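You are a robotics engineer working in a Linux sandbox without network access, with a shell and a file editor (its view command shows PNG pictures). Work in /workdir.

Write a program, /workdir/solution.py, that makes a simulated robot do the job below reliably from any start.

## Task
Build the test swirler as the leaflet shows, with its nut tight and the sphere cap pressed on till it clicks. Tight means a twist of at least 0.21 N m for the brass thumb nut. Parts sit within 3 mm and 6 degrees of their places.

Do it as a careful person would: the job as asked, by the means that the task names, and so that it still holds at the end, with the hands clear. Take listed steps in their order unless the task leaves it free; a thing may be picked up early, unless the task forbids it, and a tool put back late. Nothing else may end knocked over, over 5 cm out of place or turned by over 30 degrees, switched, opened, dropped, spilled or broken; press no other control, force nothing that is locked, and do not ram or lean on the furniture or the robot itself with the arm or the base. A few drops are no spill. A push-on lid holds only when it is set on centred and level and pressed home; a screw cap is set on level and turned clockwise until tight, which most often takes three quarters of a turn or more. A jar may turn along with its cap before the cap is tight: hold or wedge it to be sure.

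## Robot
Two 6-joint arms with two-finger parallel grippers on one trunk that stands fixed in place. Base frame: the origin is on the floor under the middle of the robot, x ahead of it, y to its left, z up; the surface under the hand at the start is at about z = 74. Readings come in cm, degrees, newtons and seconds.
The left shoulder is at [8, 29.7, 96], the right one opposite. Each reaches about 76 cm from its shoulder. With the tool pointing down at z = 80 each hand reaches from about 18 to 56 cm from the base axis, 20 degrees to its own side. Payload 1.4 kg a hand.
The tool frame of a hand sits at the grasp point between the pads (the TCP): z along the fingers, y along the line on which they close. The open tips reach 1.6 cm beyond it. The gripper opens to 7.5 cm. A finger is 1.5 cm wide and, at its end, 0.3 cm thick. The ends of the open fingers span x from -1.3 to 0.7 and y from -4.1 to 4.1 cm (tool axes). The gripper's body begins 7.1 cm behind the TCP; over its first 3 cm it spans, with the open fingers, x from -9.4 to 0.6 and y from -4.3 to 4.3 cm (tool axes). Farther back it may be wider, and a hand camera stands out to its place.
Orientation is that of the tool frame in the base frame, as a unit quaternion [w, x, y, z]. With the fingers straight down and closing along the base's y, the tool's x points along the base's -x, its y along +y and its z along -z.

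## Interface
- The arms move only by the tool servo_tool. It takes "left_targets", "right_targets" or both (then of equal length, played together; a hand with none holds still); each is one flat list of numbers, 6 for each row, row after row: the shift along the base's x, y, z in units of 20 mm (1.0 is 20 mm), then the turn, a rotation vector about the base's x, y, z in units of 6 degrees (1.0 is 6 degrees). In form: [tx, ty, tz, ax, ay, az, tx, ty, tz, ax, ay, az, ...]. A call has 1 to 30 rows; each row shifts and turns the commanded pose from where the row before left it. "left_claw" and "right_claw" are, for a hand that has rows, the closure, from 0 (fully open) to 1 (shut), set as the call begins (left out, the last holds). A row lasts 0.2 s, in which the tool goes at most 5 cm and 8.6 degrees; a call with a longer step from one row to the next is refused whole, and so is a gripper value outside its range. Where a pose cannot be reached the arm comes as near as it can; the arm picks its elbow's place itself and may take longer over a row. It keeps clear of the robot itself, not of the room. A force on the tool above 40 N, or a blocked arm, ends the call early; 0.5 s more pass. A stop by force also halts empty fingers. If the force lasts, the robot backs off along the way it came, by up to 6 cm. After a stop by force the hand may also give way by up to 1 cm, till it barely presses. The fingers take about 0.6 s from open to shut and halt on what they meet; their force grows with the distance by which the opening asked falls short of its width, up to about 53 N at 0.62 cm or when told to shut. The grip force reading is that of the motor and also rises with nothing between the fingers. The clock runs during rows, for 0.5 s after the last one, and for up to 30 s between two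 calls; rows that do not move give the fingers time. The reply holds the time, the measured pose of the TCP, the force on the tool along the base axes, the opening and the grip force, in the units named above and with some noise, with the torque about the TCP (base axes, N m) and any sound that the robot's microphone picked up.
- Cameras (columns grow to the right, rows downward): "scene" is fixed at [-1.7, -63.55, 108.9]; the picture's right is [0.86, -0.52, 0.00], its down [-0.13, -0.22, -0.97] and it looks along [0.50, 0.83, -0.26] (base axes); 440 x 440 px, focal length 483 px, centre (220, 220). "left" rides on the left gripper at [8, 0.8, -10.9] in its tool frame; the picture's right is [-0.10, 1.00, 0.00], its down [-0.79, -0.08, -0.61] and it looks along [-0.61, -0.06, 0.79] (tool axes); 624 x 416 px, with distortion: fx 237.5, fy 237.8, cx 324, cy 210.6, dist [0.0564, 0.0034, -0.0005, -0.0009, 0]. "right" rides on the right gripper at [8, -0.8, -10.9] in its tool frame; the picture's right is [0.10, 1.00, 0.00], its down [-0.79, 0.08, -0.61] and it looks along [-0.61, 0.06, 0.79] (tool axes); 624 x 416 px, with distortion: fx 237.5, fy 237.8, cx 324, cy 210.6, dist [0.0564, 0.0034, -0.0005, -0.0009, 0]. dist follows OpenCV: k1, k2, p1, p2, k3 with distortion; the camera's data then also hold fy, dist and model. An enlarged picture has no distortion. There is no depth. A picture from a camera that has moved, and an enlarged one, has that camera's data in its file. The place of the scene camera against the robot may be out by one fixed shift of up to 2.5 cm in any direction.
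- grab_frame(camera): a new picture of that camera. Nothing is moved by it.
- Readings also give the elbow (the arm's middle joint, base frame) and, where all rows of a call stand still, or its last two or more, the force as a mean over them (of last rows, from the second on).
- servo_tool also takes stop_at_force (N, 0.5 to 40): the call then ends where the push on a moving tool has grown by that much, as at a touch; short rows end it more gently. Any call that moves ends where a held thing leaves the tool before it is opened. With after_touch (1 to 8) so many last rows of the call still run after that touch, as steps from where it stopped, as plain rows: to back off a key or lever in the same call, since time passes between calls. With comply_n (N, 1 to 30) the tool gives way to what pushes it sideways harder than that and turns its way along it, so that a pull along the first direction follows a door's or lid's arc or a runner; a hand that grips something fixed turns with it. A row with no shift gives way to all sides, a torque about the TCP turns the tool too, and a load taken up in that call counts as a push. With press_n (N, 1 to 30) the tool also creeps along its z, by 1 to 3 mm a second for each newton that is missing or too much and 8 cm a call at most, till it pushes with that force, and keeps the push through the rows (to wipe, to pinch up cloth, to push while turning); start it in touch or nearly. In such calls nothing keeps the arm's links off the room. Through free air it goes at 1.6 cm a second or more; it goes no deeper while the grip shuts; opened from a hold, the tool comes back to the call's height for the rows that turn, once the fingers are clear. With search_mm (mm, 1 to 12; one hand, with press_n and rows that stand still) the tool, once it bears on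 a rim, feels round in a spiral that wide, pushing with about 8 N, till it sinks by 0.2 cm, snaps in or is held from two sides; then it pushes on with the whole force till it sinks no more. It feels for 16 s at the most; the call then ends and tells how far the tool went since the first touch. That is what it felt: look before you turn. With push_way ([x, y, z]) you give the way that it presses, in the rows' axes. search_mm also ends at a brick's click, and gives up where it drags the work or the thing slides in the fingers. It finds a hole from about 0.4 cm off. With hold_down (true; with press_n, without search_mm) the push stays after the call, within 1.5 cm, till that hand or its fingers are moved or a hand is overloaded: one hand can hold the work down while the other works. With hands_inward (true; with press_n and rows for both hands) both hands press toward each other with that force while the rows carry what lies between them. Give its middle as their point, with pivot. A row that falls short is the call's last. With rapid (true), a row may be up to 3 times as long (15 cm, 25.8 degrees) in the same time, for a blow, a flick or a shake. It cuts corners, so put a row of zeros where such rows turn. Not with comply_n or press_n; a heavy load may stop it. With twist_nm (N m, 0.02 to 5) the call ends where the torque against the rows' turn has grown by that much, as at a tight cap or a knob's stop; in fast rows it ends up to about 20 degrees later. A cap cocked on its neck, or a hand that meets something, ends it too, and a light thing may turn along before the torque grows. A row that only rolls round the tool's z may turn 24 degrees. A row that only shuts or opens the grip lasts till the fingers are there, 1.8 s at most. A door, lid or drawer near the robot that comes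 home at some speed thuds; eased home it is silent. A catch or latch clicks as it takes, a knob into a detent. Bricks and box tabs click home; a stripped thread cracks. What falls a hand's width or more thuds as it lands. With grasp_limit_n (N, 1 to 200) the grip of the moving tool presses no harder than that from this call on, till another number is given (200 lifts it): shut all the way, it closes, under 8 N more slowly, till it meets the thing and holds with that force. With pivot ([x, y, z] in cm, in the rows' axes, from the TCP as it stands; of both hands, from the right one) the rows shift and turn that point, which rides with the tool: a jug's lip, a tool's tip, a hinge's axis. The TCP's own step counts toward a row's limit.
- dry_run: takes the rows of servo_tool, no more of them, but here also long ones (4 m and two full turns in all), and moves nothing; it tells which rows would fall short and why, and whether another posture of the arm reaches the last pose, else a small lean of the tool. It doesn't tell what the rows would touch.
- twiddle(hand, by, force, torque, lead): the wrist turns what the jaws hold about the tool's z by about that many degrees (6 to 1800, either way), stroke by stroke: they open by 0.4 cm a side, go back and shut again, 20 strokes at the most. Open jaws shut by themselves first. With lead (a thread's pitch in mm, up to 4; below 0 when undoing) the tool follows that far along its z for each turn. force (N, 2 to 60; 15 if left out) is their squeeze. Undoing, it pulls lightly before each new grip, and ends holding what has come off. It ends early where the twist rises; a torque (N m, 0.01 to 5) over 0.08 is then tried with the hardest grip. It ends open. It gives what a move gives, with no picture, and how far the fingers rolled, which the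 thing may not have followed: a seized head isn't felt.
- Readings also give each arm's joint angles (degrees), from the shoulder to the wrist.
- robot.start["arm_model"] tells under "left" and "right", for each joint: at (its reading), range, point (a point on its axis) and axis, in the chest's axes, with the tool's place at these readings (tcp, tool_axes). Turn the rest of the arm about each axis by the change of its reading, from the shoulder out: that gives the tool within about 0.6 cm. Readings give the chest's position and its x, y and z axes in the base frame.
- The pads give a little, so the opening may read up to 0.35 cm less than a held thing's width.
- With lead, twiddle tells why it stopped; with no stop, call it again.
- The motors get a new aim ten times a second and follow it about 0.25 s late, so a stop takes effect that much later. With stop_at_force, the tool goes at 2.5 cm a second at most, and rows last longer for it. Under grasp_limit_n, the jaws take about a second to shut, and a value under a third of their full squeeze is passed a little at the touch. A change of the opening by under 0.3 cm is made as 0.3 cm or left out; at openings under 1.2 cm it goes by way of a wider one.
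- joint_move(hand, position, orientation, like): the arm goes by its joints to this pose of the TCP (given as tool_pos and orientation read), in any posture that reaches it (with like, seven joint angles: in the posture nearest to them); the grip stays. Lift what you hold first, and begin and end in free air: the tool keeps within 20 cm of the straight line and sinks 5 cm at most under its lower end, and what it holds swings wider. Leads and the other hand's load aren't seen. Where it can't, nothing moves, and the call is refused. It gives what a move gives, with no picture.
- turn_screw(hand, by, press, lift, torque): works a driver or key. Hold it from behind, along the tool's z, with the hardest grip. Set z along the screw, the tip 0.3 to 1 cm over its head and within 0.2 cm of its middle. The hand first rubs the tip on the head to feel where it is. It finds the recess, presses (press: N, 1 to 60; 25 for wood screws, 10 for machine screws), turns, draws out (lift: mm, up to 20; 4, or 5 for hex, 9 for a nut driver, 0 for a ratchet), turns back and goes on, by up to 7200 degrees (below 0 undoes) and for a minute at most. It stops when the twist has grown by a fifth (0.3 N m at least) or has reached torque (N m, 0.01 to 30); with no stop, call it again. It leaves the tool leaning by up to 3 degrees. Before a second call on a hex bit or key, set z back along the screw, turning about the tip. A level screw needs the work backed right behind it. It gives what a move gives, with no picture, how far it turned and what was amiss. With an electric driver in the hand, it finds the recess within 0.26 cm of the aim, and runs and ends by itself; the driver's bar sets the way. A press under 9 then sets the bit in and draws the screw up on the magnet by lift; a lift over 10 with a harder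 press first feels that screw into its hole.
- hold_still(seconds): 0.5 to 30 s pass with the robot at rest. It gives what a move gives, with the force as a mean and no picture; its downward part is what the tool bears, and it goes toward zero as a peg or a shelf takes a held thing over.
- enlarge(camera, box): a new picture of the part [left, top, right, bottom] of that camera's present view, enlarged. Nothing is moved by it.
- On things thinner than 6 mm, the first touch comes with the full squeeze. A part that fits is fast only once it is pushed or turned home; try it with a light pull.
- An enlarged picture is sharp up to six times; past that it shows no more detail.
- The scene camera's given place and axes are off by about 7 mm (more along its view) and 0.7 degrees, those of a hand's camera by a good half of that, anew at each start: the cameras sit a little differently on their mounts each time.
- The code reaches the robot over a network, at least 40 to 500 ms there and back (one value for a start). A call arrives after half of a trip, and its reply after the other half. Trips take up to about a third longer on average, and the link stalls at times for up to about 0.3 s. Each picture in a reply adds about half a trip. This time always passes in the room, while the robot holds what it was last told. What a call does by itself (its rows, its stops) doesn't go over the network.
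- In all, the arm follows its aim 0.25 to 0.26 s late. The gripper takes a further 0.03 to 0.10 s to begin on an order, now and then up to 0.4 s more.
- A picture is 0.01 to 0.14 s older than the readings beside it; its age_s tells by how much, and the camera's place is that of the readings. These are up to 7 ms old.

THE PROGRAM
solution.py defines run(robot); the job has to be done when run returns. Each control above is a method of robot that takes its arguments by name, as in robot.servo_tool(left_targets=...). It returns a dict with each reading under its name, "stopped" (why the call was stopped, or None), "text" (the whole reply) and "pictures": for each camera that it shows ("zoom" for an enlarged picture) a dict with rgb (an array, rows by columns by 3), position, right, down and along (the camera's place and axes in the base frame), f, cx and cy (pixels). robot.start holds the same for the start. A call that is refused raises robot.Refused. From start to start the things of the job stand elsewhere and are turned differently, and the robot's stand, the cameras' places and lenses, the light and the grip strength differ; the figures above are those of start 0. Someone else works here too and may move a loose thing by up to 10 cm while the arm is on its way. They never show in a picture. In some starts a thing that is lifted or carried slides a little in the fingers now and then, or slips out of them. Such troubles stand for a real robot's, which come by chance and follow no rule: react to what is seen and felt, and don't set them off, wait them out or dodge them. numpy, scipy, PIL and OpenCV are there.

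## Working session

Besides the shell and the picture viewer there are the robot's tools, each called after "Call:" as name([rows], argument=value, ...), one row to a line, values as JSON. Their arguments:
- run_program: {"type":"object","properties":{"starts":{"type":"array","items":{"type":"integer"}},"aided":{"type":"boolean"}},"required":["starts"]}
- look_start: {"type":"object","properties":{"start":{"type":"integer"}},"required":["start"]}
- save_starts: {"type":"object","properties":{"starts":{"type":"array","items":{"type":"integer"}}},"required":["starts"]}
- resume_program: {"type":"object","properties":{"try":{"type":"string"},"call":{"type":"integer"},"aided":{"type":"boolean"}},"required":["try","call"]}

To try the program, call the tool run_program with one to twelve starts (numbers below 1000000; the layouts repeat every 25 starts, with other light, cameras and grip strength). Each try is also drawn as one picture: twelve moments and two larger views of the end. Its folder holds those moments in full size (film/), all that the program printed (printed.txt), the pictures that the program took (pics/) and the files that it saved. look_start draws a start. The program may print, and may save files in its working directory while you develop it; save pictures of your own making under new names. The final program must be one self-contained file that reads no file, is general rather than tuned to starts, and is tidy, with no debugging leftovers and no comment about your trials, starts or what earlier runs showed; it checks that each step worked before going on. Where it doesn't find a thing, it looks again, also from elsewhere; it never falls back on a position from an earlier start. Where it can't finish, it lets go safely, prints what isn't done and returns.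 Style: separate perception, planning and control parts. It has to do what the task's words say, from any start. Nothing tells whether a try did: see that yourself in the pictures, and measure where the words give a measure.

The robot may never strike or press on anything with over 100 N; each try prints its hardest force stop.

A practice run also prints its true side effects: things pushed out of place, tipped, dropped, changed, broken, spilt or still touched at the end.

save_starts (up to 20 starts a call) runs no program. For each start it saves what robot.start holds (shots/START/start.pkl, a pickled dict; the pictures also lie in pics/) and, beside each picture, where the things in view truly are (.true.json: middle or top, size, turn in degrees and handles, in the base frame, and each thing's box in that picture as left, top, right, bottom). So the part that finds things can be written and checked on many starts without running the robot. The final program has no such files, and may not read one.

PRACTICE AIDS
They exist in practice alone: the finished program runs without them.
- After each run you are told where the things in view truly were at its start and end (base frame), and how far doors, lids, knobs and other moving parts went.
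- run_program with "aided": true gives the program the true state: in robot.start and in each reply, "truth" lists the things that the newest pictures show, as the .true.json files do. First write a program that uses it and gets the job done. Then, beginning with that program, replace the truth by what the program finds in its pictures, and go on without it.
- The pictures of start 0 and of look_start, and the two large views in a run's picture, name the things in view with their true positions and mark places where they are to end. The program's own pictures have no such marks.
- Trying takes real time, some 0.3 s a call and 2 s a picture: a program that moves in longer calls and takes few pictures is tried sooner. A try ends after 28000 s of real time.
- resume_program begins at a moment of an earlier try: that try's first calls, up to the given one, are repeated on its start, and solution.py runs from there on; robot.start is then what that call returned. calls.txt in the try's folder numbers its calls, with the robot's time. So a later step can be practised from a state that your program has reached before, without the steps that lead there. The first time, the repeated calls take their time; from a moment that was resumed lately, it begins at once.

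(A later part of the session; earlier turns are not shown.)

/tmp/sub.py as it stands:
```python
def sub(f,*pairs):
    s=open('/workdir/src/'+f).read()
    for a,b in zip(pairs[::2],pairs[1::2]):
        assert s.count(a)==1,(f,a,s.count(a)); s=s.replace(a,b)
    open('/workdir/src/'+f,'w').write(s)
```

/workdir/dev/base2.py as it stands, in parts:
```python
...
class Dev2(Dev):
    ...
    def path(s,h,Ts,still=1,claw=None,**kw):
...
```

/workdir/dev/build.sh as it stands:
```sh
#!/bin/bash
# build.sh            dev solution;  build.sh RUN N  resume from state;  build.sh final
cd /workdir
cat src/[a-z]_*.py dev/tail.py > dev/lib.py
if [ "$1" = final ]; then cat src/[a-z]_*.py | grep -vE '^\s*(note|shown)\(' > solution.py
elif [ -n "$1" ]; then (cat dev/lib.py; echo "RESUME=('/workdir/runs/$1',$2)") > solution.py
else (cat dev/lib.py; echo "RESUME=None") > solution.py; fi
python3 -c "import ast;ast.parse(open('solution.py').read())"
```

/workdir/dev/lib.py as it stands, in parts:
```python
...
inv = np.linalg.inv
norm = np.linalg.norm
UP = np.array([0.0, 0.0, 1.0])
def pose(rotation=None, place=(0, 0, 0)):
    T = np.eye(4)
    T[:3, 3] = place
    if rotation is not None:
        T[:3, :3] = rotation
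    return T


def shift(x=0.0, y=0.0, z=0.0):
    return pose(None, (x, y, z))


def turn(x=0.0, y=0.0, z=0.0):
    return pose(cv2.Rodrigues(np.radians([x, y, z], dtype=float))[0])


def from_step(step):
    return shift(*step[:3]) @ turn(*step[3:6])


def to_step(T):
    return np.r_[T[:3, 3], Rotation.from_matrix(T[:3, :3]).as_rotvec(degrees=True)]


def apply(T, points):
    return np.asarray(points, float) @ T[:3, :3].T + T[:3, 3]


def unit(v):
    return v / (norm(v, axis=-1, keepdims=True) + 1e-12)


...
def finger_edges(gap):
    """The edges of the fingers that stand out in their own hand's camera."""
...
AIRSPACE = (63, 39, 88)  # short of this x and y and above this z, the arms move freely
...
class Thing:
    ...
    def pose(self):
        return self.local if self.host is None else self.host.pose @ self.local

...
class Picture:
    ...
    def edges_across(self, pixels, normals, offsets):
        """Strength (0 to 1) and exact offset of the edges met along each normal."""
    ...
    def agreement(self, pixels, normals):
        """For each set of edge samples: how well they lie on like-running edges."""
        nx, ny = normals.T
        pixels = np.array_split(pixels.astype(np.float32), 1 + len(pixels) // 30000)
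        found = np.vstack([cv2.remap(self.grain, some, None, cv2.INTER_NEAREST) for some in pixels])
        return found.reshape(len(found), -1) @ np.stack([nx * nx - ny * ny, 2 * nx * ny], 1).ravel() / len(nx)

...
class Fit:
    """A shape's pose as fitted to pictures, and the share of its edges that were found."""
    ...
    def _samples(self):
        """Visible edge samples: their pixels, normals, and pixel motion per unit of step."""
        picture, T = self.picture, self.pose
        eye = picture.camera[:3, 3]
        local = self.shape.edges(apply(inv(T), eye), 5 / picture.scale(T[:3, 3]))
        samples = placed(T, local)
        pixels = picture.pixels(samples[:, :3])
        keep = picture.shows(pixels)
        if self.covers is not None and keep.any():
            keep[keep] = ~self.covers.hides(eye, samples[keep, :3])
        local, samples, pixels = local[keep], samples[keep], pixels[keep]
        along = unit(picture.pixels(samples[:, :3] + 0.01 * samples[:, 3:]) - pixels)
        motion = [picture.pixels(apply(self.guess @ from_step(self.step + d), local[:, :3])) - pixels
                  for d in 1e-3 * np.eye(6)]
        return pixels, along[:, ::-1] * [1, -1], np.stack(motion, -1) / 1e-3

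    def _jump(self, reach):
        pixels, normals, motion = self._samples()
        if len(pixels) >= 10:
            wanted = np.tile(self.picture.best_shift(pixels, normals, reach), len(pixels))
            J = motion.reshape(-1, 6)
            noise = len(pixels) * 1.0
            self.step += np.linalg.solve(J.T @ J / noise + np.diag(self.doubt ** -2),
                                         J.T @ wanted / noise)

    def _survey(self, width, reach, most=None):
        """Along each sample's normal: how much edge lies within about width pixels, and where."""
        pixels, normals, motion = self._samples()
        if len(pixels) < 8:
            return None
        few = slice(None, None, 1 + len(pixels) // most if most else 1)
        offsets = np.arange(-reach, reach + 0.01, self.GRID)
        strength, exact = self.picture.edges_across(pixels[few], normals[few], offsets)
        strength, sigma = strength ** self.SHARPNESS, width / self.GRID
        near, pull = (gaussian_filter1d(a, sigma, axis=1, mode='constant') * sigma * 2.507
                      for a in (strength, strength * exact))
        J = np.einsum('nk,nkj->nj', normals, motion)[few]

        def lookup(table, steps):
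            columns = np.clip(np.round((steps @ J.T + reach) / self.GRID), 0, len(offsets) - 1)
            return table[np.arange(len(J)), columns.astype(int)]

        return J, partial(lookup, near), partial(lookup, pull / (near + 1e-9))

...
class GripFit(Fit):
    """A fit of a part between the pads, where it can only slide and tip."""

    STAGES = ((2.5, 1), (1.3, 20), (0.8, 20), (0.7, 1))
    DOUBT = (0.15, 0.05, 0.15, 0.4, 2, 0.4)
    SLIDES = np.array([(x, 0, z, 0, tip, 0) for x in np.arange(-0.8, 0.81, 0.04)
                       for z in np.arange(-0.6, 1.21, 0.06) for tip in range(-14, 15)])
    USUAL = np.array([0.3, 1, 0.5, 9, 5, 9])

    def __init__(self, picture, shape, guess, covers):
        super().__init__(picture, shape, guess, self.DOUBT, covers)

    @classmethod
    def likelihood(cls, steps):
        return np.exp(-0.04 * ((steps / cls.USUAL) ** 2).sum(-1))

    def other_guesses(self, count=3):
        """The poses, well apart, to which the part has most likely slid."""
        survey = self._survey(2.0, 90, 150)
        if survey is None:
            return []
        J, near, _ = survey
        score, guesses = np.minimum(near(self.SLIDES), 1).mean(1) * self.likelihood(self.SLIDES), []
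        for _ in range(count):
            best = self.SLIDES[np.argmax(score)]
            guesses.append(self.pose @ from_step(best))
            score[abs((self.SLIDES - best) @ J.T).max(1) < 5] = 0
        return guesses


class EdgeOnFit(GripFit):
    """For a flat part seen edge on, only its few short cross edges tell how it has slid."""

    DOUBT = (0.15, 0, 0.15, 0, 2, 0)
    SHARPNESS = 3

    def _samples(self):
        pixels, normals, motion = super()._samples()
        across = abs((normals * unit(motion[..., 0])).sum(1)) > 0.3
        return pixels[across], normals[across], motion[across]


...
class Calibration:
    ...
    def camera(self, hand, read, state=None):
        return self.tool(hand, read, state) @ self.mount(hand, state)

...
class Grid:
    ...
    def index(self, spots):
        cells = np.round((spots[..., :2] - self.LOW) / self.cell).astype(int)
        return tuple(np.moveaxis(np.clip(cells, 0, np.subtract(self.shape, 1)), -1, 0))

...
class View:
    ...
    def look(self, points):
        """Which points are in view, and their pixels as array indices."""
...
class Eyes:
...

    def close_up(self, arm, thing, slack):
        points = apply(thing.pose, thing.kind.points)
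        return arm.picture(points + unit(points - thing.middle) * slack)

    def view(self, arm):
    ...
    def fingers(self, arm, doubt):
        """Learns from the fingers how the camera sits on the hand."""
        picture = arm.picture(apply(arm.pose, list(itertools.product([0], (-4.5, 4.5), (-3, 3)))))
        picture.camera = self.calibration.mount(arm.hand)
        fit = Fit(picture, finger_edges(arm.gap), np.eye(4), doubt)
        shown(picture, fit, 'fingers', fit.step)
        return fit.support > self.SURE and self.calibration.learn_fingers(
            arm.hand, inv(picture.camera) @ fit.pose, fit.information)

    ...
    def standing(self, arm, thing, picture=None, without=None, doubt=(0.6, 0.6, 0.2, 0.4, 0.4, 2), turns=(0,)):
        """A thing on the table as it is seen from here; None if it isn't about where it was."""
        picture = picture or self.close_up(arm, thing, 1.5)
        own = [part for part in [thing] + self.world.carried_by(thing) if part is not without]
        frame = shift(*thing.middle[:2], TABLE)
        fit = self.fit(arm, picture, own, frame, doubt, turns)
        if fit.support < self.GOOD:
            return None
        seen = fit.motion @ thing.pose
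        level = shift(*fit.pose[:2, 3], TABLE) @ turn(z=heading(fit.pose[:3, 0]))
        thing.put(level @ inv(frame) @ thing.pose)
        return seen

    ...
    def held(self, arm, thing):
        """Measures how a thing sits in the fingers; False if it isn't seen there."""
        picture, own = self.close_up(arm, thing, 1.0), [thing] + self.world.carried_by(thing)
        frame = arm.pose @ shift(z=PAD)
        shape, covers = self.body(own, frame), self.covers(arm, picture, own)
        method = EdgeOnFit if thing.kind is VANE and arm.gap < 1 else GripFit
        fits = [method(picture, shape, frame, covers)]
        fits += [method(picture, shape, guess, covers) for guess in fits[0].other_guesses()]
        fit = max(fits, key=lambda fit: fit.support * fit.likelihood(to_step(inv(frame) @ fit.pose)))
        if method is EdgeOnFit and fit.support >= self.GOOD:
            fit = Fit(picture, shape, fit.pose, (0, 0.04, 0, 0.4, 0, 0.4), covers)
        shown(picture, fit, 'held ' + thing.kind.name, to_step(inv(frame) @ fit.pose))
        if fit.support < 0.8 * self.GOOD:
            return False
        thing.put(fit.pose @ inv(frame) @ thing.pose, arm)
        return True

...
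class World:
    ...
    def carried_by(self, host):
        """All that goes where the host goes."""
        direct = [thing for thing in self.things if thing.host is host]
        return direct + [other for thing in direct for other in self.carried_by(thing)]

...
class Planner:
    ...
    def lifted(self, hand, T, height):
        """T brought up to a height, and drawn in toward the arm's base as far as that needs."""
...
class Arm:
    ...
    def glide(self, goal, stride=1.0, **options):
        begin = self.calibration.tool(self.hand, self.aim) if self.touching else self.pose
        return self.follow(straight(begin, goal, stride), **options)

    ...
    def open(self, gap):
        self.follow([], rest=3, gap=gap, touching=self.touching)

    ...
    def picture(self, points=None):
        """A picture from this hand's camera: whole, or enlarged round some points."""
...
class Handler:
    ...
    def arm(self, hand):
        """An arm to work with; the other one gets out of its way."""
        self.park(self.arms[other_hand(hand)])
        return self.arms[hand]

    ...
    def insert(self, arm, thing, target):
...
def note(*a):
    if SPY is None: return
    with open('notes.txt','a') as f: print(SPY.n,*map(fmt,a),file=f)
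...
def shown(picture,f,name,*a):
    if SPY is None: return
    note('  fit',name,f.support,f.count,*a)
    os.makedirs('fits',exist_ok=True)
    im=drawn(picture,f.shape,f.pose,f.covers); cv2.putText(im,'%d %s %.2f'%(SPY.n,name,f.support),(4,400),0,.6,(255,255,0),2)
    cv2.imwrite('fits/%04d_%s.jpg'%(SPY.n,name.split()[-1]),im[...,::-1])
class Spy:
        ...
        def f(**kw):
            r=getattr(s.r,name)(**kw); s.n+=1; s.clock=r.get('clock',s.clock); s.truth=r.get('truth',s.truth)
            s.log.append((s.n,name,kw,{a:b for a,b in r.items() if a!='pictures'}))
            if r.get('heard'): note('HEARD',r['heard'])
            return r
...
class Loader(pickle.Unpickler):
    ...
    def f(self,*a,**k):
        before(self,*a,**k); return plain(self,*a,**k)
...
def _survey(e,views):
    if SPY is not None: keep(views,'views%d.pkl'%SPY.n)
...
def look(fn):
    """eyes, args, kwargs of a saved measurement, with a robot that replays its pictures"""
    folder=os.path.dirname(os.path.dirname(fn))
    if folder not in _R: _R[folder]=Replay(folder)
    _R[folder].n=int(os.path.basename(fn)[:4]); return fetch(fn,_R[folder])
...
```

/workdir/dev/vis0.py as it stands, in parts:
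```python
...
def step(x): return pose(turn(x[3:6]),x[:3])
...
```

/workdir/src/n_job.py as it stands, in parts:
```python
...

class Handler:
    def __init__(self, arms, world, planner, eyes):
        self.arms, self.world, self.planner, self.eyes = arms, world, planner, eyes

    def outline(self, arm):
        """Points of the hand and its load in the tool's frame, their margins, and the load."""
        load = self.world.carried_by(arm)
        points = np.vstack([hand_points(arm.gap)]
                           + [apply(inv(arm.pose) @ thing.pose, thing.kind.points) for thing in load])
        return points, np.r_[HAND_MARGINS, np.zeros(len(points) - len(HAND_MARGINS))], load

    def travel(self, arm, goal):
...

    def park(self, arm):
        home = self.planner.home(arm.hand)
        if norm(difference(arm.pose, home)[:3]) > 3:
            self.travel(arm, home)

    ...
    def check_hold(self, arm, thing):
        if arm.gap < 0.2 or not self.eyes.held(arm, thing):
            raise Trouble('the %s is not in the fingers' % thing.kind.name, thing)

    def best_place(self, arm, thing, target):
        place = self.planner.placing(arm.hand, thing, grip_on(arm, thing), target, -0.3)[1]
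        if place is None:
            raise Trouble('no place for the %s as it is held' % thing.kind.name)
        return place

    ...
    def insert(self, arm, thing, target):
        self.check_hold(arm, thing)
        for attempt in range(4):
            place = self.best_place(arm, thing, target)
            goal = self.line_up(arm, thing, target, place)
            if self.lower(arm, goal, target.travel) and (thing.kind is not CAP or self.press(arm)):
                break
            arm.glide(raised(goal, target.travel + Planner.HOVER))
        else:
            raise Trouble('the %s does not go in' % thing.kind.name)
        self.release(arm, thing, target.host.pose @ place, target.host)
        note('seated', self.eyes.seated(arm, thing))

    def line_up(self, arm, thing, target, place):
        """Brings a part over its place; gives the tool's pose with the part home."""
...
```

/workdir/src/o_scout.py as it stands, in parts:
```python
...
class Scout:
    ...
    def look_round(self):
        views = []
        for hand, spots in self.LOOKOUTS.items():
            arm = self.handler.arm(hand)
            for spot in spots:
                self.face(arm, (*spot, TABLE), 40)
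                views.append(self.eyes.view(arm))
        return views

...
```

```bash
cd /workdir; cat > /tmp/e.py <<'EOF'
import sys; sys.path.insert(0,'/tmp')
from sub import sub
s=open('/workdir/src/f_fit.py').read()
a=s.index("    SLIDES = np.array([(x, 0, z"); b=s.index("class EdgeOnFit")
s=s[:a]+'''    SLIDES = np.array(list(itertools.product(np.arange(-0.6, 2.2, 0.06), np.arange(-0.6, 0.61, 0.04))))
    TIPS = range(-14, 15, 2)

    def __init__(self, picture, shape, guess, covers):
        super().__init__(picture, shape, guess, self.DOUBT, covers)

    def likelihood(self, steps):
        """How likely steps are against none: a part slides mostly downward."""
        down = unit(-self.guess[2, :3] * [1, 0, 1])
        sunk = steps[..., :3] @ down
        aside = norm(steps[..., :3] - sunk[..., None] * down, axis=-1)
        return np.exp(-0.1 * np.minimum(abs(sunk) / 0.6, 1) - 0.4 * aside ** 2 - (steps[..., 4] / 25) ** 2)

    def other_guesses(self, count=4):
        """The poses, well apart, to which the part has most likely slid."""
        points, _, normals, _ = self._samples()
        if len(points) < 8:
            return []
        few = slice(None, None, 1 + len(points) // 120)
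        down = unit(-self.guess[2, :3] * [1, 0, 1])
        shifts = self.SLIDES @ [down, np.cross(down, [0, 1, 0])]
        steps = np.array([(*shift, 0, tip, 0) for tip in self.TIPS for shift in shifts])
        pixels = np.vstack([self.picture.pixels(apply(self.guess, apply(turn(y=tip), points[few]) + shifts[:, None]))
                            for tip in self.TIPS])
        score, guesses = self.picture.agreement(pixels, normals[few]) * self.likelihood(steps), []
        for _ in range(count):
            best = np.argmax(score)
            guesses.append(self.guess @ from_step(steps[best]))
            score[abs(pixels[:, ::4] - pixels[best, ::4]).max((1, 2)) < 7] = -1
        return guesses


'''+s[b:]
open('/workdir/src/f_fit.py','w').write(s)
sub('f_fit.py',
'''"""Visible edge samples: their pixels, normals, and pixel motion per unit of step."""''','''"""Visible edge samples: their points, pixels, normals, and pixel motion per unit of step."""''',
"return pixels, along[:, ::-1] * [1, -1], np.stack(motion, -1) / 1e-3","return local[:, :3], pixels, along[:, ::-1] * [1, -1], np.stack(motion, -1) / 1e-3",
"""    def _jump(self, reach):
        pixels, normals, motion""","""    def _jump(self, reach):
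        _, pixels, normals, motion""",
"""    def _survey(self, width, reach, most=None):""","""    def _survey(self, width, reach):""",
"""        pixels, normals, motion = self._samples()
        if len(pixels) < 8:
            return None
        few = slice(None, None, 1 + len(pixels) // most if most else 1)
""","""        _, pixels, normals, motion = self._samples()
        if len(pixels) < 8:
            return None
""",
"edges_across(pixels[few], normals[few], offsets)","edges_across(pixels, normals, offsets)",
"normals, motion)[few]","normals, motion)",
"""        pixels, normals, motion = super()._samples()
        across = abs((normals * unit(motion[..., 0])).sum(1)) > 0.3
        return pixels[across], normals[across], motion[across]
""","""        points, pixels, normals, motion = super()._samples()
        across = abs((normals * unit(motion[..., 0])).sum(1)) > 0.3
        return points[across], pixels[across], normals[across], motion[across]
""")
sub('i_eyes.py',
"""        fit = Fit(picture, finger_edges(arm.gap), np.eye(4), doubt)
        shown(picture, fit, 'fingers', fit.step)
        return fit.support > self.SURE and""","""        sight = -unit(picture.camera[:3, 3]) * doubt[2]
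        fit = max((Fit(picture, finger_edges(arm.gap), shift(*sight * k), doubt) for k in (0, -0.7, 0.7, -1.4, 1.4)),
                  key=lambda fit: fit.support)
        shown(picture, fit, 'fingers', to_step(fit.pose))
        return fit.support > 0.65 and""",
"""        picture, own = self.close_up(arm, thing, 1.0), [thing] + self.world.carried_by(thing)
""","""        picture, own = self.close_up(arm, thing, 1.0, sinking=1.5), [thing] + self.world.carried_by(thing)
""",
"""    def close_up(self, arm, thing, slack):
        points = apply(thing.pose, thing.kind.points)
        return arm.picture(points + unit(points - thing.middle) * slack)
""","""    def close_up(self, arm, thing, slack, sinking=0.0):
        points = apply(thing.pose, thing.kind.points)
        return arm.picture(np.vstack([points + unit(points - thing.middle) * slack, points - sinking * UP]))
""",
"""        fit = max(fits, key=lambda fit: fit.support * fit.likelihood(to_step(inv(frame) @ fit.pose)))
        if method is EdgeOnFit and fit.support >= self.GOOD:
""","""        fit = max(fits, key=lambda fit: fit.support * fit.likelihood(to_step(inv(frame) @ fit.pose)))
        note('  options', *[np.r_[f.support, to_step(inv(frame) @ f.pose)[[0, 2, 4]]] for f in fits])
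        if method is EdgeOnFit and fit.support >= self.GOOD / 2:
""",
"if fit.support < 0.8 * self.GOOD:","if fit.support < self.GOOD:")
EOF
python3 /tmp/e.py; dev/build.sh; cat > /tmp/t7.py <<'EOF'
import sys; sys.path.insert(0,'/workdir/dev')
import lib; from lib import *
import glob
rec={}
lib.shown=lambda p,f,n,*a: rec.update(f=f,p=p,step=a[0] if a else None)
for fn in sorted(glob.glob('/workdir/runs/022_start1/eyes/*'))[:3]:
    e,a,k=look(fn); print(e.fingers(*a),round(rec['f'].support,2),rec['step'])
for run in ('022_start7','022_start0','022_start9'):
    fs=sorted(glob.glob('/workdir/runs/%s/eyes/*'%run))
    m0=look([f for f in fs if 'sight' in f][0])[0].calibration.state[12:18]
    for fn in [f for f in fs if 'held' in f][:(4 if run[-1]=='7' else 14)]:
        e,a,k=look(fn); e.calibration.state[12:18]=m0; arm,th=a
        th.local=shift(y=-apply(th.local,th.kind.middle)[1])@th.local
        t=time.time(); ok=e.held(*a); print(fn[-13:-9],th.kind.name,ok,round(rec['f'].support,2),rec['step'],'%.1fs'%(time.time()-t))
EOF
python3 /tmp/t7.py
```

```text
True 0.92 [ 0.69 -0.33 -0.56  0.02  0.06  0.61]
True 0.92 [ 0.69 -0.33 -0.56  0.02  0.07  0.62]
True 0.91 [ 0.69 -0.33 -0.56  0.01  0.06  0.61]
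0108 back plate True 0.66 [ 0.08 -0.   -0.06  0.02  0.2   0.06] 1.5s
0122 hub True 0.57 [ 0.04 -0.   -0.24  0.37  0.54 -0.26] 1.0s
0125 hub True 0.6 [ 0.8  -0.02  1.19 -0.5  -2.81  0.33] 1.0s
0128 hub True 0.54 [ 0.79 -0.03  1.2  -0.5  -2.81  0.33] 1.0s
0105 hub True 0.59 [ 0.09  0.   -0.21  0.07  0.71 -0.05] 1.3s
0108 hub True 0.59 [ 0.05  0.01 -0.03  0.06  0.01 -0.05] 1.2s
0128 vane True 0.55 [-0.07 -0.01 -0.05 -0.22 -0.26  0.21] 0.3s
0132 vane True 0.64 [-0.09 -0.01  0.24 -0.14  0.69  0.3 ] 0.4s
0134 vane True 0.63 [-0.09 -0.02  0.24 -0.08  0.69  0.35] 0.4s
0136 vane True 0.63 [-0.1  -0.02  0.24 -0.07  0.69  0.34] 0.4s
0138 vane True 0.64 [-0.09 -0.01  0.24 -0.11  0.69  0.3 ] 0.4s
0140 vane True 0.63 [-0.09 -0.02  0.24 -0.03  0.69  0.29] 0.4s
0142 vane True 0.65 [-0.1  -0.02  0.24 -0.02  0.66  0.33] 0.4s
0146 vane True 0.59 [ 0.02  0.01  0.02  0.22 -0.07 -0.5 ] 0.3s
0148 vane True 0.58 [ 0.02  0.01  0.02  0.21 -0.07 -0.53] 0.3s
0151 vane True 0.57 [ 0.02  0.01  0.02  0.22  0.09 -0.52] 0.3s
0167 vane True 0.59 [-0.02  0.01  0.03  0.09 -0.4  -0.36] 0.4s
0171 vane True 0.66 [-0.09 -0.02  0.25 -0.25  0.76  0.46] 0.4s
0108 back plate True 0.82 [ 0.08 -0.   -0.    0.75 -2.99  0.76] 1.3s
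0123 hub True 0.81 [ 0.05 -0.    0.02  0.26 -0.02  0.12] 1.5s
0127 hub True 0.8 [-0.01 -0.01  0.03 -0.2  -0.1  -0.1 ] 1.7s
0143 vane True 0.63 [-0.1  -0.01 -0.06 -0.19 -0.45 -0.  ] 0.3s
0146 vane True 0.7 [-0.01 -0.01  0.04 -0.14  0.1   0.08] 0.3s
0162 vane True 0.71 [-0.   -0.01 -0.04  0.02 -0.79  0.29] 0.4s
0165 vane True 0.69 [ 0.11 -0.02 -0.09  0.03 -2.05  0.25] 0.4s
0167 vane True 0.7 [ 0.11 -0.02 -0.09  0.01 -2.04  0.26] 0.3s
0170 vane True 0.65 [-0.04 -0.02  0.09  0.03 -0.21  0.23] 0.3s
0186 vane True 0.62 [-0.2  -0.01  0.   -0.26 -0.99  0.29] 0.3s
0189 vane True 0.65 [-0.02 -0.01  0.06 -0.2  -0.05  0.34] 0.4s
0191 vane True 0.67 [-0.01 -0.02  0.05 -0.18 -0.05  0.36] 0.4s
0194 vane True 0.68 [-0.03 -0.02  0.07 -0.19 -0.06  0.32] 0.3s
0212 vane True 0.67 [-0.01  0.01  0.05  0.19 -0.81 -0.47] 0.3s
```

```bash
cd /workdir; cat > /tmp/e.py <<'EOF'
import sys; sys.path.insert(0,'/tmp')
from sub import sub
sub('n_job.py',
"""class Handler:
    def __init__""","""class Handler:
    NUDGES = ((0, 0), (0, 0), (0.15, 0), (-0.15, 0), (0, 0.15), (0, -0.15))  # of each try at a seat

    def __init__""",
"""        for attempt in range(4):
            place = self.best_place(arm, thing, target)
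            goal = self.line_up(arm, thing, target, place)
""","""        for nudge in self.NUDGES:
            place = self.best_place(arm, thing, target)
            goal = self.line_up(arm, thing, target, place) @ shift(*nudge)
""",
"""    def park(self, arm):
""","""    def rise(self, arm):
        \"\"\"Straight up, till the hand and its load are above all that stands on the table.\"\"\"
        lowest = apply(arm.pose, self.outline(arm)[0])[:, 2].min()
        goal = self.planner.lifted(arm.hand, arm.pose, arm.pose[2, 3] + AIRSPACE[2] + 1 - lowest)
        if lowest < AIRSPACE[2] and goal is not None:
            arm.glide(goal, 1.5)

    def park(self, arm):
""",
"""        if arm.gap < 0.2 or not self.eyes.held(arm, thing):
            raise""","""        if arm.gap < 0.2 or not any(self.eyes.held(arm, thing) for _ in range(2)):
            raise""")
sub('o_scout.py',
"""        views = []
        for hand, spots""","""        views = []
        for arm in self.handler.arms.values():
            self.handler.rise(arm)
        for hand, spots""")
EOF
python3 /tmp/e.py; dev/build.sh; rm -rf runs/00[2-7]_* runs/009_* runs/01[0-5]_*
```

```text
(no output)
```

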